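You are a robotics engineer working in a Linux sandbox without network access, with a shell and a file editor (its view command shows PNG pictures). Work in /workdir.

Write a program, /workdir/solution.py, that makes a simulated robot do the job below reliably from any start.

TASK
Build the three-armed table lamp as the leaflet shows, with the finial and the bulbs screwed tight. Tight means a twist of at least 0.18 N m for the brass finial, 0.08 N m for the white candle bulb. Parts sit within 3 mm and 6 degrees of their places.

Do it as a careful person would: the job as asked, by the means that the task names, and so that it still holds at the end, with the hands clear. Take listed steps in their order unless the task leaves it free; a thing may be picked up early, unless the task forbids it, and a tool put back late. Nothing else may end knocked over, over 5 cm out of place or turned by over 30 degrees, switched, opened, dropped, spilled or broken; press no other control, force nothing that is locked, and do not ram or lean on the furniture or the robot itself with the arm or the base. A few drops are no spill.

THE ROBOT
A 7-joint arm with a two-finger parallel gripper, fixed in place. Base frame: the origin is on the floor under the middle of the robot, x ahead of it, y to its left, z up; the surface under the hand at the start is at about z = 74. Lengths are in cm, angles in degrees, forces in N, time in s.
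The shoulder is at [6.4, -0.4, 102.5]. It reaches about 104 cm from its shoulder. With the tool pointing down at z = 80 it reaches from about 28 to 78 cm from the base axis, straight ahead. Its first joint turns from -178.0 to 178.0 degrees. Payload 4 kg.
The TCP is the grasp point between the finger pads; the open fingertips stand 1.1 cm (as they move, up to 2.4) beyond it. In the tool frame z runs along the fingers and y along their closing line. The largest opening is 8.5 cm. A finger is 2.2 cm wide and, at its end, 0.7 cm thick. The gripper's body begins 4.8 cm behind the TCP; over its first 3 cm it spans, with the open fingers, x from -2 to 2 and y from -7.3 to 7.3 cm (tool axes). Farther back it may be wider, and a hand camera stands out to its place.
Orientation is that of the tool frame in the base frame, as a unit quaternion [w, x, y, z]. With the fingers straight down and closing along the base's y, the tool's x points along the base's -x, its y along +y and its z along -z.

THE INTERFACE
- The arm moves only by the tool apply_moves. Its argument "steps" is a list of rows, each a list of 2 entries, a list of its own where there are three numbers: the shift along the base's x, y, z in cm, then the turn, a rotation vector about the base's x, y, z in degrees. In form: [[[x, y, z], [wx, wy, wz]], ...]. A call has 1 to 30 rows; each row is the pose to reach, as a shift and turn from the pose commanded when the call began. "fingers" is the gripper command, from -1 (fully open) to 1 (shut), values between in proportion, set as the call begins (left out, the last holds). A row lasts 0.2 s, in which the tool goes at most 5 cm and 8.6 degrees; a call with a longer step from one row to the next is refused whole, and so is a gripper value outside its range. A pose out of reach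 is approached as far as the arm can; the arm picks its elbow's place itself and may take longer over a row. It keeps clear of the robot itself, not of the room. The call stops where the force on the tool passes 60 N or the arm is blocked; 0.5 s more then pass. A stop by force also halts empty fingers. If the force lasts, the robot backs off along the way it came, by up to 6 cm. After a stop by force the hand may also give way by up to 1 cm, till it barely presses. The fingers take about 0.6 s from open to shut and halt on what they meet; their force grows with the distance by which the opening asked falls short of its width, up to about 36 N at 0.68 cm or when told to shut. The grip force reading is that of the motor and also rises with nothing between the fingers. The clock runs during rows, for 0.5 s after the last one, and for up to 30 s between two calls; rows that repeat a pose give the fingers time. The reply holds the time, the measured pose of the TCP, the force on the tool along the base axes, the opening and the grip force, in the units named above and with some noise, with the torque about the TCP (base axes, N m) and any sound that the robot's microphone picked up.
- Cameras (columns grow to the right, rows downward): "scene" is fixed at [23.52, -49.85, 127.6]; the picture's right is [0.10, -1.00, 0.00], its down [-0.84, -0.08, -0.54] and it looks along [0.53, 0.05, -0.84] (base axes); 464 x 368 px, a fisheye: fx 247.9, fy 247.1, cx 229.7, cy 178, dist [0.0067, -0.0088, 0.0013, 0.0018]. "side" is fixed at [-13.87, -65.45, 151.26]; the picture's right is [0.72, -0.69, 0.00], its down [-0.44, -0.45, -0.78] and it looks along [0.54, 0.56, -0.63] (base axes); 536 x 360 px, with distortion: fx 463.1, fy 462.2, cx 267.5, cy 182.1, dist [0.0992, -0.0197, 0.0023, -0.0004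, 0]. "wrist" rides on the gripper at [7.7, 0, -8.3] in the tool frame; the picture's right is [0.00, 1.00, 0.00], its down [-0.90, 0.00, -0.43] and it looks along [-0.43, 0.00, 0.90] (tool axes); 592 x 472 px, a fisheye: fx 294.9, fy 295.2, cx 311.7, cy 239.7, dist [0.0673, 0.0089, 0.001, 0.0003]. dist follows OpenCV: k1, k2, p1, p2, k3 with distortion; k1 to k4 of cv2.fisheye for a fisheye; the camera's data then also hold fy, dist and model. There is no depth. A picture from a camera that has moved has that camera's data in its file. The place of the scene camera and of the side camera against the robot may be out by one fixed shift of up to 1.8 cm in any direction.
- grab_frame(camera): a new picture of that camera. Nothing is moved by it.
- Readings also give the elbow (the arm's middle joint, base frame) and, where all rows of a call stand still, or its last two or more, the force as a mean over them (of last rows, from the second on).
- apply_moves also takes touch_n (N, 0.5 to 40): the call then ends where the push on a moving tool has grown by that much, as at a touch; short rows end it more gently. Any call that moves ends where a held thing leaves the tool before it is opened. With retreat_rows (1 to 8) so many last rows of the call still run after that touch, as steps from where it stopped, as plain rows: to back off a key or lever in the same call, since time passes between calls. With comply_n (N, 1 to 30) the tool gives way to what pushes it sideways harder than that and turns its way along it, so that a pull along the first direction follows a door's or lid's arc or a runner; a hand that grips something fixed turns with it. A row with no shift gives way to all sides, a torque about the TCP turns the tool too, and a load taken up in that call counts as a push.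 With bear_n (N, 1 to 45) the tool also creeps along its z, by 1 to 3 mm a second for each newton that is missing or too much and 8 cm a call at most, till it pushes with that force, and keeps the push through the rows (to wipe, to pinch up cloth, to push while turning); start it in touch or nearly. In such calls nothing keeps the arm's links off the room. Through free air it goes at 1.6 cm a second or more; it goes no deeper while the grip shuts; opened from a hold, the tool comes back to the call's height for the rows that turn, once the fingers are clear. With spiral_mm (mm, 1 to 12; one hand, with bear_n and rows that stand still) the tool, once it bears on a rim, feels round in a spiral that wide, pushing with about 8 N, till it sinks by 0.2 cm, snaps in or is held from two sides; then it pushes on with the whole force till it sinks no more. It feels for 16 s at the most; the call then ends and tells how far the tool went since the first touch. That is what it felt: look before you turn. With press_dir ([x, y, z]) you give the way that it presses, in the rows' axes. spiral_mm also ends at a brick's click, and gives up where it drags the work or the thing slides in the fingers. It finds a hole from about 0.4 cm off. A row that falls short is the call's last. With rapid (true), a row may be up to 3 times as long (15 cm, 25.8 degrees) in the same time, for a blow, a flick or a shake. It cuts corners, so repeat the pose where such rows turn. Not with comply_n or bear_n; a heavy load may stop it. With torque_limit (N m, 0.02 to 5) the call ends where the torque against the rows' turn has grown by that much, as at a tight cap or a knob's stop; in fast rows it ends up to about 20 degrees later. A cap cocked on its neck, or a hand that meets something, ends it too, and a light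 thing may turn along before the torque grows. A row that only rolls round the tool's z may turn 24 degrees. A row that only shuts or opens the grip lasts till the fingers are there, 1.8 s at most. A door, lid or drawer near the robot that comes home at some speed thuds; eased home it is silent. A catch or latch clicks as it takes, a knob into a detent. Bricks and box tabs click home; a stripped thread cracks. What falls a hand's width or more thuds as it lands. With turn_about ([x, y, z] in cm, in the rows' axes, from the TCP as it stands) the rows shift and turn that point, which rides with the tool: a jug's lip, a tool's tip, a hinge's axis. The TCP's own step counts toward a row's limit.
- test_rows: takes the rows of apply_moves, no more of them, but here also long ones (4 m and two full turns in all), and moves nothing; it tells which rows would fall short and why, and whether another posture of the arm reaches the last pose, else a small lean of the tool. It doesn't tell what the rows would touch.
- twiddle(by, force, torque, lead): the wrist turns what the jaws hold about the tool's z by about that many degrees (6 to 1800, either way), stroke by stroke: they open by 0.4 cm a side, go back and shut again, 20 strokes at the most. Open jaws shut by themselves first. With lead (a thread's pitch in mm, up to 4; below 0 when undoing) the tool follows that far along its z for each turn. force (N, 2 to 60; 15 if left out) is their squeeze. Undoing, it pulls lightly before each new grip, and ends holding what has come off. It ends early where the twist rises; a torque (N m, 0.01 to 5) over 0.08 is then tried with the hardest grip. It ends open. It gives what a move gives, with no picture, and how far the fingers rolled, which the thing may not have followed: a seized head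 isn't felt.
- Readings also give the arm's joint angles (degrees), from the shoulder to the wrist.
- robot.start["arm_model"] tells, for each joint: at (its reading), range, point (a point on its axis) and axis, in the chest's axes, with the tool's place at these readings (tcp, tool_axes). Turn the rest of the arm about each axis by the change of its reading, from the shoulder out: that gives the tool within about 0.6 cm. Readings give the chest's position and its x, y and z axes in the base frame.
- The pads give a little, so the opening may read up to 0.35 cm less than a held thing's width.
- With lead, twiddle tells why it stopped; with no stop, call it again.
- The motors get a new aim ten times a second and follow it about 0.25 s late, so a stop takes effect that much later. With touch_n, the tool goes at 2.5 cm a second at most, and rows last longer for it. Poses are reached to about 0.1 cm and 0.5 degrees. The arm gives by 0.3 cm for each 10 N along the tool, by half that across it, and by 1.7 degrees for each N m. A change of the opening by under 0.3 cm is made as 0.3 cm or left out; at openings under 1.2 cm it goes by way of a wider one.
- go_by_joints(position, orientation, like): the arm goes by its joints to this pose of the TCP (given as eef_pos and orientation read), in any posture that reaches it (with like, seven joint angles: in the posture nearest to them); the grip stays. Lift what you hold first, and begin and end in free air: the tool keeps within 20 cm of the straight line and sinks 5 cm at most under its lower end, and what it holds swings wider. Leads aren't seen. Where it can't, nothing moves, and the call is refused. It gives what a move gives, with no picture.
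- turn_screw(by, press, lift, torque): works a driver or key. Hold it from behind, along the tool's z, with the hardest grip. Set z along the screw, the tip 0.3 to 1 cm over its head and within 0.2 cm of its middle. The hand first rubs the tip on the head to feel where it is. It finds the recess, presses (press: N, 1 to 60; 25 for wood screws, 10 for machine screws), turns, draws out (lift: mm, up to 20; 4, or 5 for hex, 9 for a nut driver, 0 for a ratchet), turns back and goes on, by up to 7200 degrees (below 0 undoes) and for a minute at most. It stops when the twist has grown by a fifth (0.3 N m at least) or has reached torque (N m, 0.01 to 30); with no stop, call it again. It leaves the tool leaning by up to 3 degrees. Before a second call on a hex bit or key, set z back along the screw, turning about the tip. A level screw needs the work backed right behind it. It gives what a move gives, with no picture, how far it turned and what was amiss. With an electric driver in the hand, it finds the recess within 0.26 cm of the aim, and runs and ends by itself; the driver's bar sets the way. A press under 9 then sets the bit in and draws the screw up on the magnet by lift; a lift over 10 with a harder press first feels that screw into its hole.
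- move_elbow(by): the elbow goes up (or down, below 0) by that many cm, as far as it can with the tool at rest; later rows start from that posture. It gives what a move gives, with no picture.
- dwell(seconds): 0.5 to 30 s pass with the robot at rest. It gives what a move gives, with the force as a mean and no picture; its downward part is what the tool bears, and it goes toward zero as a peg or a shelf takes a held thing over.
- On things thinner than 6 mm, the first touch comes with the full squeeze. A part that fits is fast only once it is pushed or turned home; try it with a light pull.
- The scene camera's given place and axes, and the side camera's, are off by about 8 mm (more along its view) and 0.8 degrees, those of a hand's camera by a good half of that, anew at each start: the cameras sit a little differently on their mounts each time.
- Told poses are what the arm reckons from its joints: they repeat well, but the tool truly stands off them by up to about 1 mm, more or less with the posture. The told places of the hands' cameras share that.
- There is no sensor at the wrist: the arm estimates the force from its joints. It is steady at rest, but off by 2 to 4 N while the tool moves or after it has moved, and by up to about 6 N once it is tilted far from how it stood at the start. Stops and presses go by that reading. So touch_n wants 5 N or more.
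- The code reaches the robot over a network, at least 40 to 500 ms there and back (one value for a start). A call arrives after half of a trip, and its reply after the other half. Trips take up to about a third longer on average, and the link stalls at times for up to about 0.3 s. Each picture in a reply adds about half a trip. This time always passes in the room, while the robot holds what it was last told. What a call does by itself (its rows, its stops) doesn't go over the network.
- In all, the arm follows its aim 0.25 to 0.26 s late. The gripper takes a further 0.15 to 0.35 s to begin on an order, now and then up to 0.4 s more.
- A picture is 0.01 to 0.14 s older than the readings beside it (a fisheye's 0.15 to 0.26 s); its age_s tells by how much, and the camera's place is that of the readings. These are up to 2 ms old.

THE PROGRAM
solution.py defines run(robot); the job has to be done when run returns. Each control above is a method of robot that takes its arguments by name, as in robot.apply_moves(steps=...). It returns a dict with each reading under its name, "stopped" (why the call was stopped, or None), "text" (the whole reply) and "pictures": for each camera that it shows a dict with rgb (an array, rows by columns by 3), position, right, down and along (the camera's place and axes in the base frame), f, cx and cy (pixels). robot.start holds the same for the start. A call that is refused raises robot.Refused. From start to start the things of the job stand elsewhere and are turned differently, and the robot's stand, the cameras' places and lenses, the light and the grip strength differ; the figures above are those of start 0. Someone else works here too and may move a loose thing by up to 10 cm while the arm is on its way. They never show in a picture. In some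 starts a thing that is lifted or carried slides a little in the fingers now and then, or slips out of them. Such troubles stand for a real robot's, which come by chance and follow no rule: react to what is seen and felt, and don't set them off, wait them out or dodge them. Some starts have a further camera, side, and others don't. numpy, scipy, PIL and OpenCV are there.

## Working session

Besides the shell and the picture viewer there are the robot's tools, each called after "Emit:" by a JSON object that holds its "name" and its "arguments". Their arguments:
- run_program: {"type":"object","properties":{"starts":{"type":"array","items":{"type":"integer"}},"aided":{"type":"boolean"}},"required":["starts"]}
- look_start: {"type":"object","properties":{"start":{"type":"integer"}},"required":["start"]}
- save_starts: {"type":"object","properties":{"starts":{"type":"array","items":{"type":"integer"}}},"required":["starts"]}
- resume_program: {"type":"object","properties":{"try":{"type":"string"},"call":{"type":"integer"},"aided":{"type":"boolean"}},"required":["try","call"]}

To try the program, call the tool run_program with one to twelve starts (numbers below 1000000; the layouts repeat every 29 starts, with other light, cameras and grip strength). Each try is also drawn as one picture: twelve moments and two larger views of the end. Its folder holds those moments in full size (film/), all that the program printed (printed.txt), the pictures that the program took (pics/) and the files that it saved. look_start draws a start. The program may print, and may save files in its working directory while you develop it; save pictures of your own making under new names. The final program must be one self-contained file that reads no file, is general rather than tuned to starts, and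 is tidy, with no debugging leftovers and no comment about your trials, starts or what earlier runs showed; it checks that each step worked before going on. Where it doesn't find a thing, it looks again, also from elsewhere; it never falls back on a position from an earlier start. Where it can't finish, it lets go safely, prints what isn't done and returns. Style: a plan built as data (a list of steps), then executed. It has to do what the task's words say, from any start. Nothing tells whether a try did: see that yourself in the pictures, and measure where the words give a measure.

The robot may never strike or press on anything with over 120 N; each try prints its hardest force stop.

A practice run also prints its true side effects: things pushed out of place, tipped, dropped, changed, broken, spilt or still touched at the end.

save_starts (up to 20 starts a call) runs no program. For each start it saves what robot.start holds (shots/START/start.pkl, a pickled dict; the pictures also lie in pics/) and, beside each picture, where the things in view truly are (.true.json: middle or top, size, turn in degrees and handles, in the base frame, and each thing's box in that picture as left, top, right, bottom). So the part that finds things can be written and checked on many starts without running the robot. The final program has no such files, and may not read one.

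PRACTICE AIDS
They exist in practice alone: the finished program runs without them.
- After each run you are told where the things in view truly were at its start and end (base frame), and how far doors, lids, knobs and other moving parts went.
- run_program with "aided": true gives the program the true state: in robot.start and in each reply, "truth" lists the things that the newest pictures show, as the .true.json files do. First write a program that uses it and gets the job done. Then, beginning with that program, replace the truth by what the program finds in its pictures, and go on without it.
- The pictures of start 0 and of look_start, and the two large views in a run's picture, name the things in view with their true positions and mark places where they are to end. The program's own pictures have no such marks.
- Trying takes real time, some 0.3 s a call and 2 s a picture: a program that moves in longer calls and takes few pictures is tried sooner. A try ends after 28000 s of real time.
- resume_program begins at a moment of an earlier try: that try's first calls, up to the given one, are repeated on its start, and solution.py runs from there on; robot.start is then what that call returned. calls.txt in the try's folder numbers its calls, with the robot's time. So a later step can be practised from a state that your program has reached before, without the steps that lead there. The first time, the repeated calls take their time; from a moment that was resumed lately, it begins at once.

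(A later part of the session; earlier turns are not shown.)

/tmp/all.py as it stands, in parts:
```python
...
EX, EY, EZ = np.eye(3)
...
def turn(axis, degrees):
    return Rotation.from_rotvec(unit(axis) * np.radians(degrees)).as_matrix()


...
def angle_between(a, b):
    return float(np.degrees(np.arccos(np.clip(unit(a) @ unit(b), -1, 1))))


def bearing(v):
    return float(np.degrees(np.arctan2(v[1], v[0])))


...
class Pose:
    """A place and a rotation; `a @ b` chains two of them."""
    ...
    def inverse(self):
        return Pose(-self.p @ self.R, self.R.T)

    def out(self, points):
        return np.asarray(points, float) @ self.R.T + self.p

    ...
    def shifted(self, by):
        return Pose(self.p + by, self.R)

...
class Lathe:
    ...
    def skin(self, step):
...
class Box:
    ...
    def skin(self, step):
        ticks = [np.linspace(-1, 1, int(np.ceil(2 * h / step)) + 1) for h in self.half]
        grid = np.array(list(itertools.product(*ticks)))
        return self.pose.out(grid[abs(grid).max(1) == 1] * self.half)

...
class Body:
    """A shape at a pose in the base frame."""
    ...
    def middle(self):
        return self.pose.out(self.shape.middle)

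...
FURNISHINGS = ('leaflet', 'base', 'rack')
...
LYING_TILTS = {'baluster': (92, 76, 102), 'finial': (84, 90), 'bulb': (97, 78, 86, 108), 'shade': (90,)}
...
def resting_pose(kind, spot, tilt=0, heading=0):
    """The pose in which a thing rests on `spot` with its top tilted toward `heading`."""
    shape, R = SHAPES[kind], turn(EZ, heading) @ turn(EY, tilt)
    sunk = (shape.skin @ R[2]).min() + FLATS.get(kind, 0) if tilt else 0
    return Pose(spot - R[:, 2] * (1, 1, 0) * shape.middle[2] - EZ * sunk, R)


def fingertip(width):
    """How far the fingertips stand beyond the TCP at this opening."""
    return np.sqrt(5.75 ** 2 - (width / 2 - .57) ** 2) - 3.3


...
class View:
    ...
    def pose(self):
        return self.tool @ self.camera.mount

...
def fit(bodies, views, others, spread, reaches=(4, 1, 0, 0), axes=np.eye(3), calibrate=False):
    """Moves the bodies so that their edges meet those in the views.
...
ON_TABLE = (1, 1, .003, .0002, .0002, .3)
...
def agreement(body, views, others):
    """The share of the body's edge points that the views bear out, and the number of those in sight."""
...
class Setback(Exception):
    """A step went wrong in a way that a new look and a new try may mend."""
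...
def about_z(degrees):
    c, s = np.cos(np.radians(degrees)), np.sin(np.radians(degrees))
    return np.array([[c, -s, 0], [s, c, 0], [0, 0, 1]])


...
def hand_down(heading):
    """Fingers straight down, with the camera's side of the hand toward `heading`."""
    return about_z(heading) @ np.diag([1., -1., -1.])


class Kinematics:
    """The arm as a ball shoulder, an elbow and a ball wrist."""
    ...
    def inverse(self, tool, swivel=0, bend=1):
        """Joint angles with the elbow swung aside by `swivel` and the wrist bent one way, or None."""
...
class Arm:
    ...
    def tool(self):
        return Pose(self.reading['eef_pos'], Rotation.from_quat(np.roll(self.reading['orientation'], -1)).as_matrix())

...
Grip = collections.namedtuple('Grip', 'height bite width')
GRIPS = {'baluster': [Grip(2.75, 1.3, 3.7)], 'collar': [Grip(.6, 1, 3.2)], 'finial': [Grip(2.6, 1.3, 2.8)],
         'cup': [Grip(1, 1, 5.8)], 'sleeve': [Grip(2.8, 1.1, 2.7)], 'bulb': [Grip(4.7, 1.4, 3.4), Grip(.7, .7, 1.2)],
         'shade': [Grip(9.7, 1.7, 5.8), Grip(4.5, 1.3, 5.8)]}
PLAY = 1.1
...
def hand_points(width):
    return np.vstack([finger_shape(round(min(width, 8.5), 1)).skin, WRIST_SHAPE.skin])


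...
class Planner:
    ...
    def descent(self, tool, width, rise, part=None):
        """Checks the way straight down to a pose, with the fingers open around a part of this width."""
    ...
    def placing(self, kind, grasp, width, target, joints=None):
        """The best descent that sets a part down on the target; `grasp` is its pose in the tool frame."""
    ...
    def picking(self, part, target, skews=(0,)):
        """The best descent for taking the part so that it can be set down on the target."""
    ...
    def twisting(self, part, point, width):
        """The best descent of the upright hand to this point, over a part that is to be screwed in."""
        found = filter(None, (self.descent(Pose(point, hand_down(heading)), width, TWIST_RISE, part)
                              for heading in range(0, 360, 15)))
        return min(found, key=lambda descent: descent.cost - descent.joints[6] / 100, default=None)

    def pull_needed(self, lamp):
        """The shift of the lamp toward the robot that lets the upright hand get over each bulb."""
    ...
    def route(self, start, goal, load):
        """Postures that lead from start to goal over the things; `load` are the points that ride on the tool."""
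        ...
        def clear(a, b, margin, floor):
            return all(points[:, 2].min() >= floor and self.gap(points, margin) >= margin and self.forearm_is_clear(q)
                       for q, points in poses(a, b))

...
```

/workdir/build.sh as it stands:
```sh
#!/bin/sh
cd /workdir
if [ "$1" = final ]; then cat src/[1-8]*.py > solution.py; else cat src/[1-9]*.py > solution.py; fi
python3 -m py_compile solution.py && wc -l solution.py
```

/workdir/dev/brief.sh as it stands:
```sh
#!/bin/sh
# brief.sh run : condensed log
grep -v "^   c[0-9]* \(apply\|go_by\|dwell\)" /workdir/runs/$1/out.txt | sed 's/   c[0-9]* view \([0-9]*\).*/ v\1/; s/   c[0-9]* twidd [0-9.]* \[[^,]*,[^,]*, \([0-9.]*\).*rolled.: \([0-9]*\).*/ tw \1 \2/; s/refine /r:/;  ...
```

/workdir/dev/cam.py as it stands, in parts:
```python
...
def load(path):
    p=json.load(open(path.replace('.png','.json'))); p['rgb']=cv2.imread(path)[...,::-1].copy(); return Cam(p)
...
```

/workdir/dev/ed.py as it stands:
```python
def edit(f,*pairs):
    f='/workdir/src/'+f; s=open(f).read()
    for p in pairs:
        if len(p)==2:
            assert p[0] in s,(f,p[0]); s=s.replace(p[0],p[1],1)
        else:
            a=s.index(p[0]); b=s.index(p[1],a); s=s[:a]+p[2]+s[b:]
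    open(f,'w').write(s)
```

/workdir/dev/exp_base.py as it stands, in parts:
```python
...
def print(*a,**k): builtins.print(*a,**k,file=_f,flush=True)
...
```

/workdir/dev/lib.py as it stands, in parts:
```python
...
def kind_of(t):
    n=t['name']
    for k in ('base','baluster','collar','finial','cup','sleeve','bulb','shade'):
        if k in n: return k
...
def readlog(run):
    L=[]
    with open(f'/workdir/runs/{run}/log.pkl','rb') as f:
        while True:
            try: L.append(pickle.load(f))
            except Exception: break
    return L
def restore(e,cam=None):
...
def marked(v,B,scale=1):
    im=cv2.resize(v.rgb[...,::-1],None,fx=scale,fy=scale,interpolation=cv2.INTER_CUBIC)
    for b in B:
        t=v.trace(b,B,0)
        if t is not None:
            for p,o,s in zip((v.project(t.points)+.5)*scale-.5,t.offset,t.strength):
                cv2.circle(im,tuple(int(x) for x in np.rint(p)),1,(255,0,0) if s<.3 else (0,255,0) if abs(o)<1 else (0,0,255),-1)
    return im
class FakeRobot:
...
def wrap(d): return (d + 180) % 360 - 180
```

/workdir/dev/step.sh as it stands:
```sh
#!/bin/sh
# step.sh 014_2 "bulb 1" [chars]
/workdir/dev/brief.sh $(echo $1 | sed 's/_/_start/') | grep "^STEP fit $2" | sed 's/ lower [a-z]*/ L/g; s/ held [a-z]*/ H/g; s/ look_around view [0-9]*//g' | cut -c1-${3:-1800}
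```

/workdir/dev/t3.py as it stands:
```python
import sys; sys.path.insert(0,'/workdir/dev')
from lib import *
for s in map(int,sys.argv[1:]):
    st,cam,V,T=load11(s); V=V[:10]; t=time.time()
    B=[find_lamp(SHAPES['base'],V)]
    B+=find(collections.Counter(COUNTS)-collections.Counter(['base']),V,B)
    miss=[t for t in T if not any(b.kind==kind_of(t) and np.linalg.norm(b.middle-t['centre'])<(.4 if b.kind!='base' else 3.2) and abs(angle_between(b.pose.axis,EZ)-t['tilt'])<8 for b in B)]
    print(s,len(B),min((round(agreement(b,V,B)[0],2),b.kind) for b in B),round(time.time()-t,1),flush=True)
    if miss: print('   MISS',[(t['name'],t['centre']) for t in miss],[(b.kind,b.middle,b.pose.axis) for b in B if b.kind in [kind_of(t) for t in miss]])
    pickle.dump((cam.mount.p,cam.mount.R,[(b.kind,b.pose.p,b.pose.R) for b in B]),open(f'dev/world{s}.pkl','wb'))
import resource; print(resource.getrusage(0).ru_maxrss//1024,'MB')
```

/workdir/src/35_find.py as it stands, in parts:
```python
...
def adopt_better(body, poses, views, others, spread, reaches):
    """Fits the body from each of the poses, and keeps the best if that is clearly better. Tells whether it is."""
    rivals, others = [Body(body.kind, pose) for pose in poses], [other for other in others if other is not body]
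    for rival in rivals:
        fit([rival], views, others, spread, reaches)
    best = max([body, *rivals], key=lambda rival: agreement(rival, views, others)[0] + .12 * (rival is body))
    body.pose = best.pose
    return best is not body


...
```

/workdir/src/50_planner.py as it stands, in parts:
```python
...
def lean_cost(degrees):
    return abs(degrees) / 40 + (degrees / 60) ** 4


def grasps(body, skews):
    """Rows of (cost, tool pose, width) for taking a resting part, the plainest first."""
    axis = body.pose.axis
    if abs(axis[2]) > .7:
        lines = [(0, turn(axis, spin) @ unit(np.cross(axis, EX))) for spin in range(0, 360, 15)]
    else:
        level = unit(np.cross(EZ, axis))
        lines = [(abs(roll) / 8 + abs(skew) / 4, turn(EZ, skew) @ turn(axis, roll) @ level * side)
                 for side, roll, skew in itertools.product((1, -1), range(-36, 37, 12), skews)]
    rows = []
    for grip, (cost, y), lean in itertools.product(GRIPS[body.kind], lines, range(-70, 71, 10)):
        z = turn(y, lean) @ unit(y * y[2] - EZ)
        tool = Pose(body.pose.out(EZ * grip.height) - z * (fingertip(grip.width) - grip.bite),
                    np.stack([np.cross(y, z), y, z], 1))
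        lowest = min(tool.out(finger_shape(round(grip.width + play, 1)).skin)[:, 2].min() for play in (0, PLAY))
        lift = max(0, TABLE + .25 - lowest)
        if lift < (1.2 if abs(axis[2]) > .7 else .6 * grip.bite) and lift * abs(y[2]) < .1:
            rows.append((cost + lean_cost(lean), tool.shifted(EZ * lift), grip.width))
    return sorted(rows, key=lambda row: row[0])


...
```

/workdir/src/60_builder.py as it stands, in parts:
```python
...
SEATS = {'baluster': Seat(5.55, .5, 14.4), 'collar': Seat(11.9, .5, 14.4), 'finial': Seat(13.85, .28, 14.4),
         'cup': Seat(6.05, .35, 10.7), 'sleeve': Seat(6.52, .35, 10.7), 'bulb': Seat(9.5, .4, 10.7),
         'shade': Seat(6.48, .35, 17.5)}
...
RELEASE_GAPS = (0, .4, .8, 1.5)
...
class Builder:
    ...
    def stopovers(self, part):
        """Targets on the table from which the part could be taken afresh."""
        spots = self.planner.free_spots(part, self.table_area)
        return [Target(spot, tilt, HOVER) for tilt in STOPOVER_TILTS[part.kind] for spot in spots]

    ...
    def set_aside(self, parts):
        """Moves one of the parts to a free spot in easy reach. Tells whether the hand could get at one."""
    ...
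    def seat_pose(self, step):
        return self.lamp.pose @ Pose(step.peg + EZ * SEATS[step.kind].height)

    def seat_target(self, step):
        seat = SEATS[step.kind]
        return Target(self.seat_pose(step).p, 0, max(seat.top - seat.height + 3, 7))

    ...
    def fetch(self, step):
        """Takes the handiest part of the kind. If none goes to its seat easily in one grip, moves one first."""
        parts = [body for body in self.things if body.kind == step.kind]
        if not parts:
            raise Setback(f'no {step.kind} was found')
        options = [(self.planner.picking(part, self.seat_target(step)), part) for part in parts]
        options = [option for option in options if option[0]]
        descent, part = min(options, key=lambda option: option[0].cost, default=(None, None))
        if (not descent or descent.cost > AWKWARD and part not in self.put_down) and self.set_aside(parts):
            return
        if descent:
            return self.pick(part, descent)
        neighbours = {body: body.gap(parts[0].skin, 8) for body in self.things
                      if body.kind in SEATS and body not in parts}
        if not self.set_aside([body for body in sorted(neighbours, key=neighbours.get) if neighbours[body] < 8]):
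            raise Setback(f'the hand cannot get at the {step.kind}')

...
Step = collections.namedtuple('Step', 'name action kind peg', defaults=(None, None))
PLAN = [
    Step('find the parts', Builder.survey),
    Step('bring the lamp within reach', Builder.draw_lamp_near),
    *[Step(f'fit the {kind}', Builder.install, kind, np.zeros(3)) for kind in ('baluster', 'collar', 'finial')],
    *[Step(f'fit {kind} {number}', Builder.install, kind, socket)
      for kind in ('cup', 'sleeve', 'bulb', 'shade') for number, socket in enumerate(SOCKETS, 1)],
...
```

```bash
cd /workdir; ls -la runs/030_start203017; grep -E "found|PRINT" runs/030_start203017/out.txt | cut -c1-600; cat > /tmp/p.py <<'E'
import sys; sys.path.insert(0,'/workdir/dev')
from lib import *
L=readlog('030_start203017'); v,B,h=restore(L[-1]); cam=v.camera
V=[restore(e,cam)[0] for e in L[:11]]
print([(t['centre'],t['tilt']) for t in L[-1]['truth'] if kind_of(t)=='bulb'])
b=Body('bulb',resting_pose('bulb',(86.66,-28.82,74),97,bearing((-.66,-.74))))
O=[x for x in B if x.kind in FURNISHINGS]
for name,vs in (('pick',V[:1]),('survey',V[1:])):
    c=copy.copy(b); fit([c],vs,O,ON_TABLE,(5,2,0,0)); print(name,c.middle,np.array(agreement(c,vs,O)))
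    for tilt in LYING_TILTS['bulb']:
        for flip in (0,180):
            r=Body('bulb',resting_pose('bulb',(*c.middle[:2],74),tilt,bearing(c.pose.axis)+flip)); fit([r],vs,O,ON_TABLE,(8,4,2,0,0)); print('  ',tilt,flip,r.middle,r.pose.axis,np.array(agreement(r,vs,O)))
cv2.imwrite('/workdir/v/s.png',marked(V[0],[b],1.3))
E
python3 /tmp/p.py
```

```text
total 13460
drwxr-xr-x  4 agent agent     4096 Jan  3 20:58 .
drwxr-xr-x 89 agent agent     4096 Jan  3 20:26 ..
-rw-r--r--  1 agent agent    12620 Jan  1  1970 calls.txt
drwxr-xr-x  2 agent agent     4096 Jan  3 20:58 film
-rw-r--r--  1 agent agent  1250151 Jan  1  1970 film.png
-rw-r--r--  1 agent agent 12407976 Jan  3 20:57 log.pkl
-rw-r--r--  1 agent agent     4155 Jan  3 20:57 out.txt
drwxr-xr-x  2 agent agent     4096 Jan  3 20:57 pics
-rw-r--r--  1 agent agent        0 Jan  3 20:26 printed.txt
-rw-r--r--  1 agent agent    77328 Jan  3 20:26 solution.py
  found [('rack', [69.0, -29.0, 75.0], 0), ('leaflet', [97.6, 5.9, 86.9], 0), ('shade', [56.5, 11.7, 78.9], 0), ('shade', [59.6, 22.3, 78.9], 0), ('shade', [47.9, 5.9, 78.9], 0), ('bulb', [86.6, -28.8, 75.7], 97)]
  found []
  found []
[([86.7, -28.8, 75.6], 97), ([73.8, -3.5, 87.1], 0), ([60.7, -7.0, 87.1], 0)]
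pick [ 86.64 -28.82  75.68] [ 0.85 16.  ]
   97 0 [ 86.61 -28.8   75.68] [-0.69 -0.72 -0.12] [ 0.8 16. ]
   97 180 [ 86.66 -29.57  75.68] [ 0.72  0.68 -0.12] [0 0]
   78 0 [ 86.7  -28.9   75.53] [-0.7  -0.68  0.21] [ 0.85 16.  ]
   78 180 [ 86.36 -29.46  75.53] [0.76 0.62 0.21] [0 0]
   86 0 [ 86.61 -28.87  75.54] [-0.71 -0.7   0.07] [ 0.76 16.  ]
   86 180 [ 87.11 -29.37  75.54] [0.65 0.76 0.07] [0 0]
   108 0 [ 86.97 -29.7   75.89] [-0.47 -0.83 -0.31] [0 0]
   108 180 [ 86.87 -29.61  75.89] [ 0.62  0.72 -0.31] [0 0]
survey [ 86.62 -28.81  75.68] [  0.75 149.  ]
   97 0 [ 86.62 -28.81  75.68] [-0.65 -0.75 -0.12] [  0.74 149.  ]
   97 180 [ 85.7  -29.68  75.68] [ 0.78  0.62 -0.12] [  0.66 130.  ]
   78 0 [ 86.69 -28.86  75.53] [-0.77 -0.61  0.21] [  0.54 148.  ]
   78 180 [ 85.63 -29.89  75.53] [0.59 0.78 0.21] [  0.63 128.  ]
   86 0 [ 86.65 -28.93  75.54] [-0.75 -0.65  0.07] [  0.7 149. ]
   86 180 [ 85.64 -29.89  75.54] [0.69 0.72 0.07] [  0.66 129.  ]
   108 0 [ 86.46 -28.75  75.89] [-0.52 -0.8  -0.31] [  0.73 138.  ]
   108 180 [ 85.82 -29.39  75.89] [ 0.81  0.5  -0.31] [  0.6 137. ]
```

View /workdir/v/s.png

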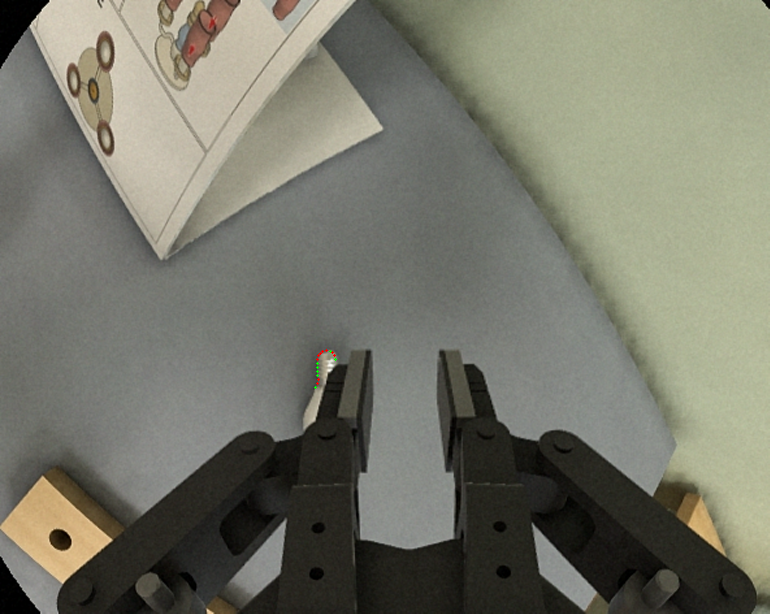

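```bash
cd /workdir/dev; cat > /tmp/e.py <<'E'
from ed import edit
edit('35_find.py',
("""    rivals, others = [Body(body.kind, pose)""","""    def merit(rival):
        share, count = agreement(rival, views, others)
        return share if rival is body else share - max(.12, 7 / (count + 1))

    rivals, others = [Body(body.kind, pose)"""),
("key=lambda rival: agreement(rival, views, others)[0] + .12 * (rival is body))","key=merit)"))
edit('60_builder.py',
("""            raise Setback(f'the hand cannot get at the {step.kind}')""",
"""            # They may lie otherwise than they seem to, so the next survey is to find them afresh.
            self.things[:] = [body for body in self.things if body not in parts]
            raise Setback(f'the hand cannot get at the {step.kind}')"""))
E
PYTHONPATH=. python3 /tmp/e.py
cat > t12.py <<'E'
import sys; sys.path.insert(0,'/workdir/dev')
from lib import *
class Dry(Builder):
    def __init__(s,n,B):
        super().__init__(FakeRobot(n)); s.things[:]=B; s.lamp=B[0]; s.q=s.arm.joints; s.w=8.5; s.log=[]
        s.table_area=ConvexHull(np.vstack([b.middle for b in B]+[s.lamp.skin])[:,:2])
    def go(s,q):
        s.planner.route(s.q,q,np.vstack([hand_points(s.w)[::3]]+([s.grasp.out(s.held.shape.skin)] if s.held else []))); s.q=q
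    def pick(s,part,d):
        s.w=d.width+PLAY; s.planner.failed.append(d.tool); s.go(d.joints); s.things.remove(part); s.held,s.grasp,s.w=part,d.tool.inverse()@part.pose,d.width
    def set_down(s):
        for gap,t in itertools.product(RELEASE_GAPS,s.stopovers(s.held)):
            d=s.planner.placing(s.held.kind,s.grasp,s.w,t._replace(spot=t.spot+EZ*gap),s.q)
            if d: break
        else: raise Setback('no room')
        s.go(d.joints); p,s.held=s.held,None; p.pose=(d.tool@s.grasp).shifted(-EZ*gap); s.things.append(p); s.put_down.add(p); s.log.append(p.kind[:3])
    def deliver(s,step):
        d=s.planner.placing(step.kind,s.grasp,s.w,s.seat_target(step),s.q)
        if not d: return s.set_down()
        s.planner.failed.append(d.tool); s.go(d.joints); p,s.held=s.held,None; p.pose=s.seat_pose(step); s.things.append(p)
    def screw_tight(s,step,part):
        g=GRIPS[step.kind][0]; d=s.planner.twisting(part,part.pose.p+EZ*(g.height+fingertip(g.width)-1.5),g.width)
        if not d: raise Setback('cannot get over')
        s.planner.failed.append(d.tool); s.w=g.width+PLAY; s.go(d.joints)
    def pull(s,step):
        lamp=s.lamp; pull=s.planner.pull_needed(lamp)
        if not pull.any(): return
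        path=s.planner.reserved=np.vstack([lamp.skin+pull*k for k in (.5,1)])
        for p in [b for b in s.things if b.kind in SEATS and b.gap(path,.7)<.7]: s.set_aside([p])
        if not any(s.planner.descent(Pose(lamp.pose.out(EZ*11),hand_down(bearing(pull)+a)),1.4,8) for a in (90,-90,60,-60,0)): raise Setback('rod')
        lamp.pose=lamp.pose.shifted(pull); s.log.append('pull%.0f'%np.linalg.norm(pull))
    def back_off(s): pass
    def survey(s,step=None): pass
def world(n): return [Body(k,Pose(p,R)) for k,p,R in pickle.load(open(f'/workdir/dev/world{n}.pkl','rb'))[2]]
def layout(seed):
    rng=np.random.default_rng(seed); n=seed%12; W=world(n); B=[b for b in W if b.kind in FURNISHINGS]
    B[0].pose=Pose(B[0].pose.p,about_z(rng.uniform(0,360))); P=[b for b in W if b.kind in SEATS]
    sh=Kinematics(FakeRobot(n).start).shoulder; H=ConvexHull([b.middle[:2] for b in P]).equations
    for side in (('cup','shade'),('baluster','collar','finial','sleeve','bulb')):
        G=[b for b in P if b.kind in side]
        for b,i in zip(G,rng.permutation(len(G))):
            for k in itertools.count():
                xy=G[i].middle[:2]+rng.normal(0,4+k/10,2); c=Body(b.kind,resting_pose(b.kind,(*xy,74),{'finial':84,'bulb':97}.get(b.kind,0),rng.uniform(0,360)))
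                if 25<np.linalg.norm(xy-sh[:2])<90 and (H@(*xy,1)).max()<3 and KDTree(np.vstack([o.skin[:,:2] for o in B])).query(c.skin[:,:2])[0].min()>1.5 and np.linalg.norm(xy-B[0].pose.p[:2])>12.5: break
            B.append(c)
    return n,B
if __name__=='__main__':
    for seed in eval(sys.argv[1]):
        n,B=layout(seed); d=Dry(n,B); t=time.time(); res='ok'
        for st in [Step('pull',Dry.pull)]+PLAN[2:-1]:
            d.planner.failed.clear(); T=list(d.things)
            for a in range(3):
                try: st.action(d,st); break
                except Setback as e: d.log.append('!'+str(e)[:34])
            else:
                sh=d.arm.kinematics.shoulder
                res='FAIL '+st.name+str([(round(np.linalg.norm((b.middle-sh)[:2])),round(wrap(bearing(b.pose.axis)-bearing(b.middle-sh))),[(o.kind,round(float(g),1)) for o in T if o is not b and (g:=o.gap(b.skin,6))<6]) for b in T if b.kind==st.kind]); break
        print(seed,res,' '.join(d.log),round(time.time()-t),flush=True)
E
cd ..; python3 - <<'E'
import sys; sys.path.insert(0,'/workdir/dev')
from t12 import *
G=collections.defaultdict(list)
for n in range(12):
    W=world(n)
    for a,b in itertools.combinations(W,2):
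        if b.kind in SEATS: G[a.kind if a.kind in FURNISHINGS else 'part'].append(KDTree(a.skin[:,:2]).query(b.skin[:,:2])[0].min())
for k in G: print(k,np.sort(G[k])[:6])
E
timeout 540 python3 dev/t12.py "range(0,400,2)" > /tmp/a.txt 2>&1 & timeout 540 python3 dev/t12.py "range(1,400,2)" > /tmp/b.txt 2>&1; wait; cat /tmp/a.txt /tmp/b.txt | wc -l; head -3 /tmp/a.txt; grep -hv " ok " /tmp/a.txt /tmp/b.txt | cut -c1-220
```

```text
base [1.99 2.55 2.74 3.4  3.76 3.91]
rack [1.41 2.05 2.1  2.31 2.4  2.52]
leaflet [3.28 3.57 3.87 4.45 4.49 4.75]
part [0.34 2.   2.29 2.29 2.29 2.39]
33
0 ok bul 34
2 ok fin 36
4 ok bul bul bul 34
```

```bash
cd /workdir; python3 dev/t12.py "range(34,220,2)" > dev/dry_a.txt 2>&1 & python3 dev/t12.py "range(33,220,2)" > dev/dry_b.txt 2>&1; wait; cat dev/dry_?.txt | wc -l; grep -hE "FAIL|!|Error" dev/dry_?.txt | cut -c1-260
```

```text
Still running in the background as job /tmp/bash_jobs.1000/e87759bf5291 (pid 1793).
```

```bash
cd /workdir; sleep 570; cat dev/dry_?.txt | wc -l; grep -hE "FAIL|!|Error" dev/dry_?.txt | cut -c1-260
```

```text
100
106 FAIL fit the finial[(79, -95, [('rack', 2.9)])] bul !the hand cannot get at the finial !no finial was found !no finial was found 5
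```

```bash
cd /workdir; for i in $(seq 55); do [ -f /tmp/bash_jobs.1000/e87759bf5291/rc ] && break; sleep 10; done; cat dev/dry_?.txt | wc -l; grep -hE "FAIL|!|Error" dev/dry_?.txt | cut -c1-260; grep -ho "pull[0-9]*" dev/dry_?.txt | sort | uniq -c
```

```text
187
106 FAIL fit the finial[(79, -95, [('rack', 2.9)])] bul !the hand cannot get at the finial !no finial was found !no finial was found 5
      2 pull1
      5 pull2
      5 pull3
```

```bash
cd /workdir; cat > /tmp/p.py <<'E'
import sys; sys.path.insert(0,'/workdir/dev')
import lib
from t12 import *
n,B=layout(106); d=Dry(n,B); f=[b for b in B if b.kind=='finial'][0]
for extra in (0,.5,1):
    GRIPS['finial']=[Grip(2.6,1.3,2.8+extra)]
    for skews in ((-30,30),(-45,45),(-60,60)):
        r=next(filter(None,(d.planner.picking(f,t,skews) for t in d.stopovers(f))),None)
        print(extra,skews,r and (round(r.cost,1),round(angle_between(r.tool.axis,-EZ))))
E
python3 /tmp/p.py; python3 dev/t3.py 2 7
```

```text
0 (-30, 30) None
0 (-45, 45) None
0 (-60, 60) None
0.5 (-30, 30) None
0.5 (-45, 45) None
0.5 (-60, 60) None
1 (-30, 30) (np.float64(9.1), 40)
1 (-45, 45) None
1 (-60, 60) None
2 18 (np.float64(0.57), 'finial') 22.5
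7 18 (np.float64(0.57), 'finial') 23.7
380 MB
```

```bash
cd /workdir/dev; cat > /tmp/e.py <<'E'
from ed import edit
edit('50_planner.py',
('''    """Rows of (cost, tool pose, width) for taking a resting part, the plainest first."""''',
 '''    """Rows of (cost, tool pose, width) for taking a resting part, the plainest first. Far askew, it is wider."""'''),
("lines = [(0, turn(axis, spin)","lines = [(0, 0, turn(axis, spin)"),
("lines = [(abs(roll) / 8 + abs(skew) / 4, turn(EZ, skew)","lines = [(abs(roll), abs(skew), turn(EZ, skew)"),
("for grip, (cost, y), lean in","for grip, (roll, skew, y), lean in"),
("rows.append((cost + lean_cost(lean), tool.shifted(EZ * lift), grip.width))",
 "width = grip.width + max(0, skew / 15 - 1)\n            rows.append((roll / 8 + skew / 4 + lean_cost(lean), tool.shifted(EZ * lift), width))"))
E
PYTHONPATH=. python3 /tmp/e.py; cd ..; (python3 dev/t12.py "[106,0]" > /tmp/a.txt & python3 dev/t11.py finial 76 80 84 > /tmp/b.txt; wait); cat /tmp/a.txt /tmp/b.txt
cat > src/95_exp.py <<'E'


_done = set()
def _skewed(b, step):
    if _done: return
    _done.add(1); part = [p for p in b.things if p.kind == 'finial'][0]
    global grasps
    old = grasps; grasps = lambda *a: [r for r in old(*a) if angle_between(r[1].axis, -EZ) > 35]
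    d = next(filter(None, (b.planner.picking(part, t, (-30, 30)) for t in b.stopovers(part)))); grasps = old
    b.pick(part, d); b.set_down()
PLAN[2:] = [Step('fit skewed', _skewed)] + PLAN[2:5] + PLAN[-1:]
E
./build.sh; mv src/95_exp.py dev/exp_skew.py
```

```text
106 ok fin bul 29
0 ok bul 32
finial 76   1  1  1  1  1  5  9  7  3  3  3  4  4  4  3  3  3  7  9  5  1  1  1  1
finial 80   1  1  1  1  4  6 10  7  3  3  3  3  4  3  3  3  3  7 10  6  4  1  1  1
finial 84   1  1  2  2  6  9  -  9  7  3  3  3  3  3  3  3  7  9  -  9  6  2  2  1
1564 solution.py
```

Emit:
{"name": "run_program", "arguments": {"starts": [9], "aided": true}}

```text
start 9: the program ran to its end; ended at 668 s after 280 calls; force stops 0; side effects: none; picture: runs/031_start9/film.png
truly, at the start (base frame, cm): cream lamp base middle [59.6, -4.5, 81.1], turned -70.0 degrees; blue china baluster middle [75.7, -3.3, 77.2], turned -93.0 degrees; brass collar middle [55.1, -19.3, 74.6], turned -2.0 degrees; brass shade cup middle [61.5, 12.1, 74.7], turned 35.0 degrees; cream candle sleeve middle [62.3, -24.6, 75.9], turned 91.0 degrees; pink tulip shade middle [52.0, 43.4, 78.9], turned 29.0 degrees; brass shade cup middle [54.9, 23.9, 74.7], turned -8.0 degrees; cream candle sleeve middle [47.2, -18.9, 75.9], turned -12.0 degrees; pink tulip shade middle [48.4, 15.1, 78.9], turned 54.0 degrees; brass shade cup middle [81.4, 28.0, 74.7], turned -79.0 degrees; cream candle sleeve middle [49.8, -23.6, 75.9], turned 164.0 degrees; pink tulip shade middle [64.8, 24.9, 78.9], turned -103.0 degrees; brass finial middle [77.5, 16.9, 75.4], turned -163.0 degrees; white candle bulb middle [55.7, -37.2, 75.6], turned -3.0 degrees; white candle bulb middle [84.1, -29.7, 75.6], turned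 126.0 degrees; white candle bulb middle [62.8, -35.7, 75.6], turned -30.0 degrees
truly, at the end (base frame, cm): cream lamp base middle [59.6, -4.5, 81.1], turned -71.0 degrees; blue china baluster middle [58.4, -4.9, 82.7], turned -94.0 degrees; brass collar middle [58.4, -4.9, 86.5], turned -8.0 degrees; brass shade cup middle [61.5, 12.1, 74.7], turned 35.0 degrees; cream candle sleeve middle [62.3, -24.6, 75.9], turned 91.0 degrees; pink tulip shade middle [52.0, 43.4, 78.9], turned 29.0 degrees; brass shade cup middle [54.9, 23.9, 74.7], turned -8.0 degrees; cream candle sleeve middle [47.2, -18.9, 75.9], turned -12.0 degrees; pink tulip shade middle [48.4, 15.1, 78.9], turned 54.0 degrees; brass shade cup middle [81.4, 28.0, 74.7], turned -79.0 degrees; cream candle sleeve middle [49.8, -23.6, 75.9], turned 164.0 degrees; pink tulip shade middle [64.8, 24.9, 78.9], turned -103.0 degrees; brass finial middle [58.3, -4.9, 89.2], turned -87.0 degrees; white candle bulb middle [55.7, -37.2, 75.6], turned -3.0 degrees; white candle bulb middle [84.1, -29.7, 75.6], turned 126.0 degrees; white candle bulb middle [62.8, -35.7, 75.6], turned -30.0 degrees
fit skewed: the fingers closed to 2.9 cm on the finial
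fit the finial: the finial lies otherwise than it seemed
The lamp is built.
```

```bash
cd /workdir; ./build.sh final; r=$(ls runs | tail -1); echo $r; dev/step.sh $(echo $r | sed 's/start//') "skewed" 900; dev/step.sh $(echo $r | sed 's/start//') "the finial" 500; awk 'length>120{print FILENAME": "FNR}' solution.py; diff dev/final_v2.py solution.py
```

```text
1497 solution.py
031_start9
STEP fit skewed c32 42.3 56 24 pick finial [77.51 16.88 75.36] [.95 .29 .1] cost 10.9 lean 40 v10 r:finial [.01 .11 -.] [.88 52.] v11 r:finial [-.02 -. -.] [.92 70.] v12PRINT fit skewed: the fingers closed to 2.9 cm on the finial found []
STEP fit the finial c135 230.3 212 34 pick finial [77.55 16.5 75.36] [.9 .43 .1] cost .6 lean 10 v36 r:finial [-.06 .12 -.] [.49 62.]PRINT fit the finial: the finial lies otherwise than it seemed found [] pick finial [77.61 16.46 75.36] [.83 .55 .1] cost 1.5 lean 10 v47 r:finial [.1 .15 -.] [.67 87.] v48 r:finial [-.02 -.02 .] [.75 117.] v49 grasp [2.63 . 1.18] [-57.15 -.02 4.04] set_down view 50 v50 H [2.63 . 1.18] [-57.15 -.02 4.04] .61  L .06 v51 r:finial [. -. .] [.64 87.] pick finial [72.98
652a653,656
>     def merit(rival):
>         share, count = agreement(rival, views, others)
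>         return share if rival is body else share - max(.12, 7 / (count + 1))
> 
656c660
<     best = max([body, *rivals], key=lambda rival: agreement(rival, views, others)[0] + .12 * (rival is body))
---
>     best = max([body, *rivals], key=merit)
895c899
<     """Rows of (cost, tool pose, width) for taking a resting part, the plainest first."""
---
>     """Rows of (cost, tool pose, width) for taking a resting part, the plainest first. Far askew, it is wider."""
898c902
<         lines = [(0, turn(axis, spin) @ unit(np.cross(axis, EX))) for spin in range(0, 360, 15)]
---
>         lines = [(0, 0, turn(axis, spin) @ unit(np.cross(axis, EX))) for spin in range(0, 360, 15)]
901c905
<         lines = [(abs(roll) / 8 + abs(skew) / 4, turn(EZ, skew) @ turn(axis, roll) @ level * side)
---
>         lines = [(abs(roll), abs(skew), turn(EZ, skew) @ turn(axis, roll) @ level * side)
904c908
<     for grip, (cost, y), lean in itertools.product(GRIPS[body.kind], lines, range(-70, 71, 10)):
---
>     for grip, (roll, skew, y), lean in itertools.product(GRIPS[body.kind], lines, range(-70, 71, 10)):
911c915,916
<             rows.append((cost + lean_cost(lean), tool.shifted(EZ * lift), grip.width))
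---
>             width = grip.width + max(0, skew / 15 - 1)
>             rows.append((roll / 8 + skew / 4 + lean_cost(lean), tool.shifted(EZ * lift), width))
1307a1313,1314
>             # They may lie otherwise than they seem to, so the next survey is to find them afresh.
>             self.things[:] = [body for body in self.things if body not in parts]
```

```bash
cd /workdir; cp solution.py dev/final_v3.py; grep -cE "open\(|pickle|truth|_say" solution.py; tail -22 solution.py
```

```text
0

# ---------------------------------------------------------------- the plan

Step = collections.namedtuple('Step', 'name action kind peg', defaults=(None, None))
PLAN = [
    Step('find the parts', Builder.survey),
    Step('bring the lamp within reach', Builder.draw_lamp_near),
    *[Step(f'fit the {kind}', Builder.install, kind, np.zeros(3)) for kind in ('baluster', 'collar', 'finial')],
    *[Step(f'fit {kind} {number}', Builder.install, kind, socket)
      for kind in ('cup', 'sleeve', 'bulb', 'shade') for number, socket in enumerate(SOCKETS, 1)],
    Step('stand clear', Builder.finish),
]


def run(robot):
    builder = Builder(robot)
    for index, step in enumerate(PLAN):
        if not builder.carry_out(step):
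            builder.carry_out(PLAN[-1])
            print('Not done:', ', '.join(rest.name for rest in PLAN[index:]))
            return
    print('The lamp is built.')
```

Emit:
{"name": "run_program", "arguments": {"starts": [232018,261019,290020,319021,348022,377024]}}

```text
start 232018: the program ran to its end; ended at 1709 s after 661 calls; force stops 0; side effects: none; picture: runs/032_start232018/film.png
truly, at the start (base frame, cm): cream lamp base middle [65.8, 4.3, 81.1], turned 160.0 degrees; blue china baluster middle [69.7, -19.5, 77.2], turned 9.0 degrees; brass collar middle [66.8, -13.5, 74.6], turned 14.0 degrees; brass shade cup middle [60.7, 34.6, 74.7], turned -143.0 degrees; cream candle sleeve middle [51.2, -4.9, 75.9], turned -58.0 degrees; pink tulip shade middle [53.0, 23.2, 78.9], turned -98.0 degrees; brass shade cup middle [63.4, 25.4, 74.7], turned -92.0 degrees; cream candle sleeve middle [75.3, -43.9, 75.9], turned 32.0 degrees; pink tulip shade middle [44.1, 30.9, 78.9], turned -173.0 degrees; brass shade cup middle [46.0, 12.9, 74.7], turned 78.0 degrees; cream candle sleeve middle [51.9, -10.2, 75.9], turned 91.0 degrees; pink tulip shade middle [49.5, 3.8, 78.9], turned -47.0 degrees; brass finial middle [51.1, -20.8, 75.4], turned 101.0 degrees; white candle bulb middle [74.9, -32.4, 75.6], turned 157.0 degrees; white candle bulb middle [43.7, -18.6, 75.6], turned 143.0 degrees; white candle bulb middle [52.9, -41.7, 75.6], turned -119.0 degrees
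truly, at the end (base frame, cm): cream lamp base middle [65.8, 4.3, 81.1], turned 159.0 degrees; blue china baluster middle [66.3, 5.6, 82.7], turned 21.0 degrees; brass collar middle [66.3, 5.5, 86.5], turned 29.0 degrees; brass shade cup middle [63.6, -1.8, 80.7], turned -143.0 degrees; cream candle sleeve middle [74.0, 6.8, 82.4], turned -28.0 degrees; pink tulip shade middle [63.6, -1.7, 85.4], turned -128.0 degrees; brass shade cup middle [74.0, 6.8, 80.7], turned -92.0 degrees; cream candle sleeve middle [61.3, 11.5, 82.4], turned 107.0 degrees; pink tulip shade middle [61.3, 11.6, 85.4], turned 157.0 degrees; brass shade cup middle [61.3, 11.5, 80.7], turned 93.0 degrees; cream candle sleeve middle [63.5, -1.8, 82.4], turned 94.0 degrees; pink tulip shade middle [74.0, 6.9, 85.4], turned -47.0 degrees; brass finial middle [66.3, 5.5, 89.2], turned -160.0 degrees; white candle bulb middle [61.3, 11.6, 87.0], turned 87.0 degrees; white candle bulb middle [73.9, 6.8, 87.1], turned 79.0 degrees; white candle bulb middle [63.5, -1.8, 87.1], turned -131.0 degrees
The lamp is built.

start 261019: the program ran to its end; ended at 1619 s after 764 calls; force stops 0; side effects: none; picture: runs/032_start261019/film.png
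truly, at the start (base frame, cm): cream lamp base middle [54.3, 10.0, 81.1], turned -90.0 degrees; blue china baluster middle [38.1, 18.7, 77.2], turned 78.0 degrees; brass collar middle [33.5, 8.1, 74.6], turned 175.0 degrees; brass shade cup middle [39.3, 48.5, 74.7], turned 82.0 degrees; cream candle sleeve middle [45.6, 22.7, 75.9], turned -112.0 degrees; pink tulip shade middle [53.2, 28.9, 78.9], turned 112.0 degrees; brass shade cup middle [48.5, 42.6, 74.7], turned -177.0 degrees; cream candle sleeve middle [67.1, -10.4, 75.9], turned -179.0 degrees; pink tulip shade middle [48.4, 53.7, 78.9], turned 168.0 degrees; brass shade cup middle [35.8, 28.4, 74.7], turned 121.0 degrees; cream candle sleeve middle [30.8, -31.0, 75.9], turned -79.0 degrees; pink tulip shade middle [65.4, 50.3, 78.9], turned -35.0 degrees; brass finial middle [30.8, -6.9, 75.4], turned 63.0 degrees; white candle bulb middle [59.0, -3.3, 75.6], turned -117.0 degrees; white candle bulb middle [31.9, -20.3, 75.6], turned 91.0 degrees; white candle bulb middle [40.6, -9.5, 75.6], turned 45.0 degrees
truly, at the end (base frame, cm): cream lamp base middle [54.4, 10.1, 81.1], turned -92.0 degrees; blue china baluster middle [53.0, 10.1, 82.7], turned 60.0 degrees; brass collar middle [53.1, 10.1, 86.5], turned 173.0 degrees; brass shade cup middle [49.0, 3.4, 80.7], turned 18.0 degrees; cream candle sleeve middle [49.0, 3.4, 82.4], turned -164.0 degrees; pink tulip shade middle [61.0, 9.9, 85.4], turned 94.0 degrees; brass shade cup middle [49.5, 17.0, 80.7], turned 118.0 degrees; cream candle sleeve middle [60.9, 9.8, 82.4], turned -151.0 degrees; pink tulip shade middle [49.0, 3.3, 85.4], turned -177.0 degrees; brass shade cup middle [61.0, 9.8, 80.7], turned 118.0 degrees; cream candle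 sleeve middle [49.4, 17.0, 82.4], turned -34.0 degrees; pink tulip shade middle [49.5, 17.1, 85.4], turned -31.0 degrees; brass finial middle [53.1, 10.1, 89.2], turned 152.0 degrees; white candle bulb middle [49.0, 3.5, 87.1], turned -148.0 degrees; white candle bulb middle [60.9, 9.9, 87.1], turned -113.0 degrees; white candle bulb middle [49.4, 17.0, 87.1], turned 132.0 degrees
fit shade 2: the shade has slipped out of the fingers
The lamp is built.

start 290020: the program ran to its end; ended at 1606 s after 689 calls; force stops 0; side effects: none; picture: runs/032_start290020/film.png
truly, at the start (base frame, cm): cream lamp base middle [72.0, 6.4, 81.1], turned -96.0 degrees; blue china baluster middle [55.3, 5.2, 77.2], turned 57.0 degrees; brass collar middle [59.4, -3.2, 74.6], turned -1.0 degrees; brass shade cup middle [78.2, 22.7, 74.7], turned -5.0 degrees; cream candle sleeve middle [57.3, 11.7, 75.9], turned 108.0 degrees; pink tulip shade middle [65.7, 30.8, 78.9], turned 104.0 degrees; brass shade cup middle [62.1, 46.7, 74.7], turned -124.0 degrees; cream candle sleeve middle [53.8, -23.5, 75.9], turned 83.0 degrees; pink tulip shade middle [51.2, 21.8, 78.9], turned -168.0 degrees; brass shade cup middle [49.2, 46.1, 74.7], turned -126.0 degrees; cream candle sleeve middle [72.3, -34.9, 75.9], turned 132.0 degrees; pink tulip shade middle [74.1, 46.7, 78.9], turned -20.0 degrees; brass finial middle [60.3, 19.5, 75.4], turned -118.0 degrees; white candle bulb middle [46.5, -15.8, 75.6], turned 0.0 degrees; white candle bulb middle [58.1, -16.7, 75.6], turned -65.0 degrees; white candle bulb middle [61.1, -31.7, 75.6], turned -71.0 degrees
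truly, at the end (base frame, cm): cream lamp base middle [67.3, 5.9, 81.1], turned -99.0 degrees; blue china baluster middle [65.9, 6.1, 82.7], turned 174.0 degrees; brass collar middle [65.9, 6.1, 86.5], turned -16.0 degrees; brass shade cup middle [63.2, 13.4, 80.7], turned -35.0 degrees; cream candle sleeve middle [63.2, 13.4, 82.4], turned 78.0 degrees; pink tulip shade middle [73.8, 5.0, 85.4], turned 75.0 degrees; brass shade cup middle [73.7, 5.0, 80.7], turned -139.0 degrees; cream candle sleeve middle [61.1, 0.0, 82.4], turned 158.0 degrees; pink tulip shade middle [61.1, 0.2, 85.4], turned 163.0 degrees; brass shade cup middle [61.1, 0.1, 80.7], turned -162.0 degrees; cream candle sleeve middle [73.7, 4.9, 82.4], turned -157.0 degrees; pink tulip shade middle [63.3, 13.5, 85.4], turned -49.0 degrees; brass finial middle [66.0, 6.1, 89.2], turned -111.0 degrees; white candle bulb middle [61.1, 0.0, 87.0], turned -177.0 degrees; white candle bulb middle [73.7, 4.9, 87.0], turned -132.0 degrees; white candle bulb middle [63.2, 13.4, 87.1], turned 154.0 degrees
fit the baluster: a straight move ended early: stopped in row 12: the held thing left the tool; the commanded pose is now the measured one
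fit the baluster: the fingers closed to 3.8 cm on the baluster
The lamp is built.

start 319021: the program ran to its end; ended at 1474 s after 592 calls; force stops 0; side effects: none; picture: runs/032_start319021/film.png
truly, at the start (base frame, cm): cream lamp base middle [66.8, -6.1, 81.1], turned -98.0 degrees; blue china baluster middle [52.7, -18.6, 77.2], turned 32.0 degrees; brass collar middle [82.5, -30.3, 74.6], turned 14.0 degrees; brass shade cup middle [72.5, 14.1, 74.7], turned 140.0 degrees; cream candle sleeve middle [73.7, -18.6, 75.9], turned -9.0 degrees; pink tulip shade middle [44.4, -1.6, 78.9], turned 124.0 degrees; brass shade cup middle [62.0, 14.7, 74.7], turned 47.0 degrees; cream candle sleeve middle [49.0, -29.5, 75.9], turned 169.0 degrees; pink tulip shade middle [42.7, 9.1, 78.9], turned -162.0 degrees; brass shade cup middle [68.4, 27.6, 74.7], turned 155.0 degrees; cream candle sleeve middle [64.4, -19.7, 75.9], turned 109.0 degrees; pink tulip shade middle [62.4, 40.1, 78.9], turned -130.0 degrees; brass finial middle [51.0, -40.1, 75.4], turned -19.0 degrees; white candle bulb middle [49.7, -12.0, 75.6], turned -101.0 degrees; white candle bulb middle [42.5, -38.7, 75.6], turned 138.0 degrees; white candle bulb middle [45.6, -50.1, 75.6], turned 71.0 degrees
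truly, at the end (base frame, cm): cream lamp base middle [66.8, -6.2, 81.1], turned -98.0 degrees; blue china baluster middle [65.5, -6.0, 82.7], turned 42.0 degrees; brass collar middle [65.5, -6.0, 86.5], turned 39.0 degrees; brass shade cup middle [73.2, -7.0, 80.7], turned 170.0 degrees; cream candle sleeve middle [62.6, 1.2, 82.4], turned 8.0 degrees; pink tulip shade middle [62.7, 1.2, 85.4], turned 124.0 degrees; brass shade cup middle [60.7, -12.2, 80.7], turned 33.0 degrees; cream candle sleeve middle [60.7, -12.1, 82.4], turned -161.0 degrees; pink tulip shade middle [60.7, -12.2, 85.4], turned 168.0 degrees; brass shade cup middle [62.6, 1.2, 80.7], turned 99.0 degrees; cream candle sleeve middle [73.2, -7.1, 82.4], turned 139.0 degrees; pink tulip shade middle [73.1, -7.0, 85.4], turned -175.0 degrees; brass finial middle [65.5, -6.0, 89.2], turned -134.0 degrees; white candle bulb middle [73.2, -7.1, 87.0], turned -132.0 degrees; white candle bulb middle [60.7, -12.1, 87.1], turned 169.0 degrees; white candle bulb middle [62.6, 1.2, 87.0], turned -178.0 degrees
The lamp is built.

start 348022: the program ran to its end; ended at 1459 s after 625 calls; force stops 0; side effects: none; picture: runs/032_start348022/film.png
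truly, at the start (base frame, cm): cream lamp base middle [59.4, 10.9, 81.1], turned 86.0 degrees; blue china baluster middle [45.5, -8.2, 77.2], turned -121.0 degrees; brass collar middle [60.3, -2.4, 74.6], turned -49.0 degrees; brass shade cup middle [46.5, 34.7, 74.7], turned 125.0 degrees; cream candle sleeve middle [52.2, -24.7, 75.9], turned 120.0 degrees; pink tulip shade middle [50.5, 58.2, 78.9], turned 24.0 degrees; brass shade cup middle [57.7, 39.1, 74.7], turned 109.0 degrees; cream candle sleeve middle [67.0, -23.9, 75.9], turned 88.0 degrees; pink tulip shade middle [63.2, 26.1, 78.9], turned -59.0 degrees; brass shade cup middle [41.7, 25.1, 74.7], turned 85.0 degrees; cream candle sleeve middle [38.5, -4.3, 75.9], turned -162.0 degrees; pink tulip shade middle [41.8, 15.4, 78.9], turned 13.0 degrees; brass finial middle [42.1, 4.5, 75.4], turned 1.0 degrees; white candle bulb middle [78.6, -22.9, 75.6], turned 126.0 degrees; white candle bulb middle [69.1, -17.7, 75.6], turned -88.0 degrees; white candle bulb middle [39.5, -24.3, 75.6], turned 177.0 degrees
truly, at the end (base frame, cm): cream lamp base middle [59.3, 11.0, 81.1], turned 86.0 degrees; blue china baluster middle [60.7, 10.9, 82.7], turned -93.0 degrees; brass collar middle [60.6, 10.9, 86.5], turned -35.0 degrees; brass shade cup middle [52.9, 11.5, 80.7], turned 110.0 degrees; cream candle sleeve middle [52.9, 11.4, 82.4], turned 165.0 degrees; pink tulip shade middle [65.0, 17.5, 85.4], turned -21.0 degrees; brass shade cup middle [64.1, 3.9, 80.7], turned 63.0 degrees; cream candle sleeve middle [64.1, 3.9, 82.4], turned 132.0 degrees; pink tulip shade middle [64.2, 4.0, 85.4], turned -90.0 degrees; brass shade cup middle [65.0, 17.4, 80.7], turned 55.0 degrees; cream candle sleeve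 middle [65.0, 17.4, 82.4], turned -146.0 degrees; pink tulip shade middle [52.9, 11.4, 85.4], turned -1.0 degrees; brass finial middle [60.6, 10.9, 89.2], turned -113.0 degrees; white candle bulb middle [65.0, 17.4, 87.0], turned 118.0 degrees; white candle bulb middle [64.1, 3.9, 87.0], turned -162.0 degrees; white candle bulb middle [52.8, 11.4, 87.0], turned -147.0 degrees
The lamp is built.

start 377024: the program ran to its end; ended at 1712 s after 736 calls; force stops 0; side effects: none; picture: runs/032_start377024/film.png
truly, at the start (base frame, cm): cream lamp base middle [53.1, -7.8, 81.1], turned -90.0 degrees; blue china baluster middle [52.6, -54.3, 77.2], turned -146.0 degrees; brass collar middle [33.3, -3.6, 74.6], turned 81.0 degrees; brass shade cup middle [57.6, 7.5, 74.7], turned -84.0 degrees; cream candle sleeve middle [65.1, -19.4, 75.9], turned -129.0 degrees; pink tulip shade middle [45.4, 14.7, 78.9], turned 130.0 degrees; brass shade cup middle [34.6, 28.3, 74.7], turned -165.0 degrees; cream candle sleeve middle [49.1, -20.1, 75.9], turned -22.0 degrees; pink tulip shade middle [43.7, 31.4, 78.9], turned -22.0 degrees; brass shade cup middle [59.2, 28.3, 74.7], turned -76.0 degrees; cream candle sleeve middle [44.9, -29.9, 75.9], turned -94.0 degrees; pink tulip shade middle [35.6, 7.4, 78.9], turned 43.0 degrees; brass finial middle [37.6, -21.1, 75.4], turned 38.0 degrees; white candle bulb middle [38.3, -50.6, 75.6], turned 143.0 degrees; white candle bulb middle [40.6, -39.2, 75.6], turned 121.0 degrees; white candle bulb middle [34.4, -29.4, 75.6], turned 137.0 degrees
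truly, at the end (base frame, cm): cream lamp base middle [53.1, -7.8, 81.1], turned -91.0 degrees; blue china baluster middle [51.8, -7.8, 82.7], turned -104.0 degrees; brass collar middle [51.8, -7.8, 86.5], turned 76.0 degrees; brass shade cup middle [59.6, -7.9, 80.7], turned -145.0 degrees; cream candle sleeve middle [47.8, -14.5, 82.4], turned -115.0 degrees; pink tulip shade middle [59.5, -7.9, 85.4], turned 92.0 degrees; brass shade cup middle [47.9, -1.0, 80.7], turned 119.0 degrees; cream candle sleeve middle [47.9, -1.0, 82.4], turned 18.0 degrees; pink tulip shade middle [47.7, -14.5, 85.4], turned -83.0 degrees; brass shade cup middle [47.7, -14.5, 80.7], turned -91.0 degrees; cream candle sleeve middle [59.6, -7.9, 82.4], turned -64.0 degrees; pink tulip shade middle [47.9, -1.0, 85.4], turned 28.0 degrees; brass finial middle [51.8, -7.8, 89.2], turned -95.0 degrees; white candle bulb middle [48.0, -1.0, 87.0], turned 34.0 degrees; white candle bulb middle [47.8, -14.5, 87.0], turned -133.0 degrees; white candle bulb middle [59.6, -7.9, 87.1], turned 67.0 degrees
fit the finial: the finial is not where it should be
fit the finial: the fingers closed to 2.9 cm on the finial
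fit the finial: the finial lies otherwise than it seemed
The lamp is built.
```

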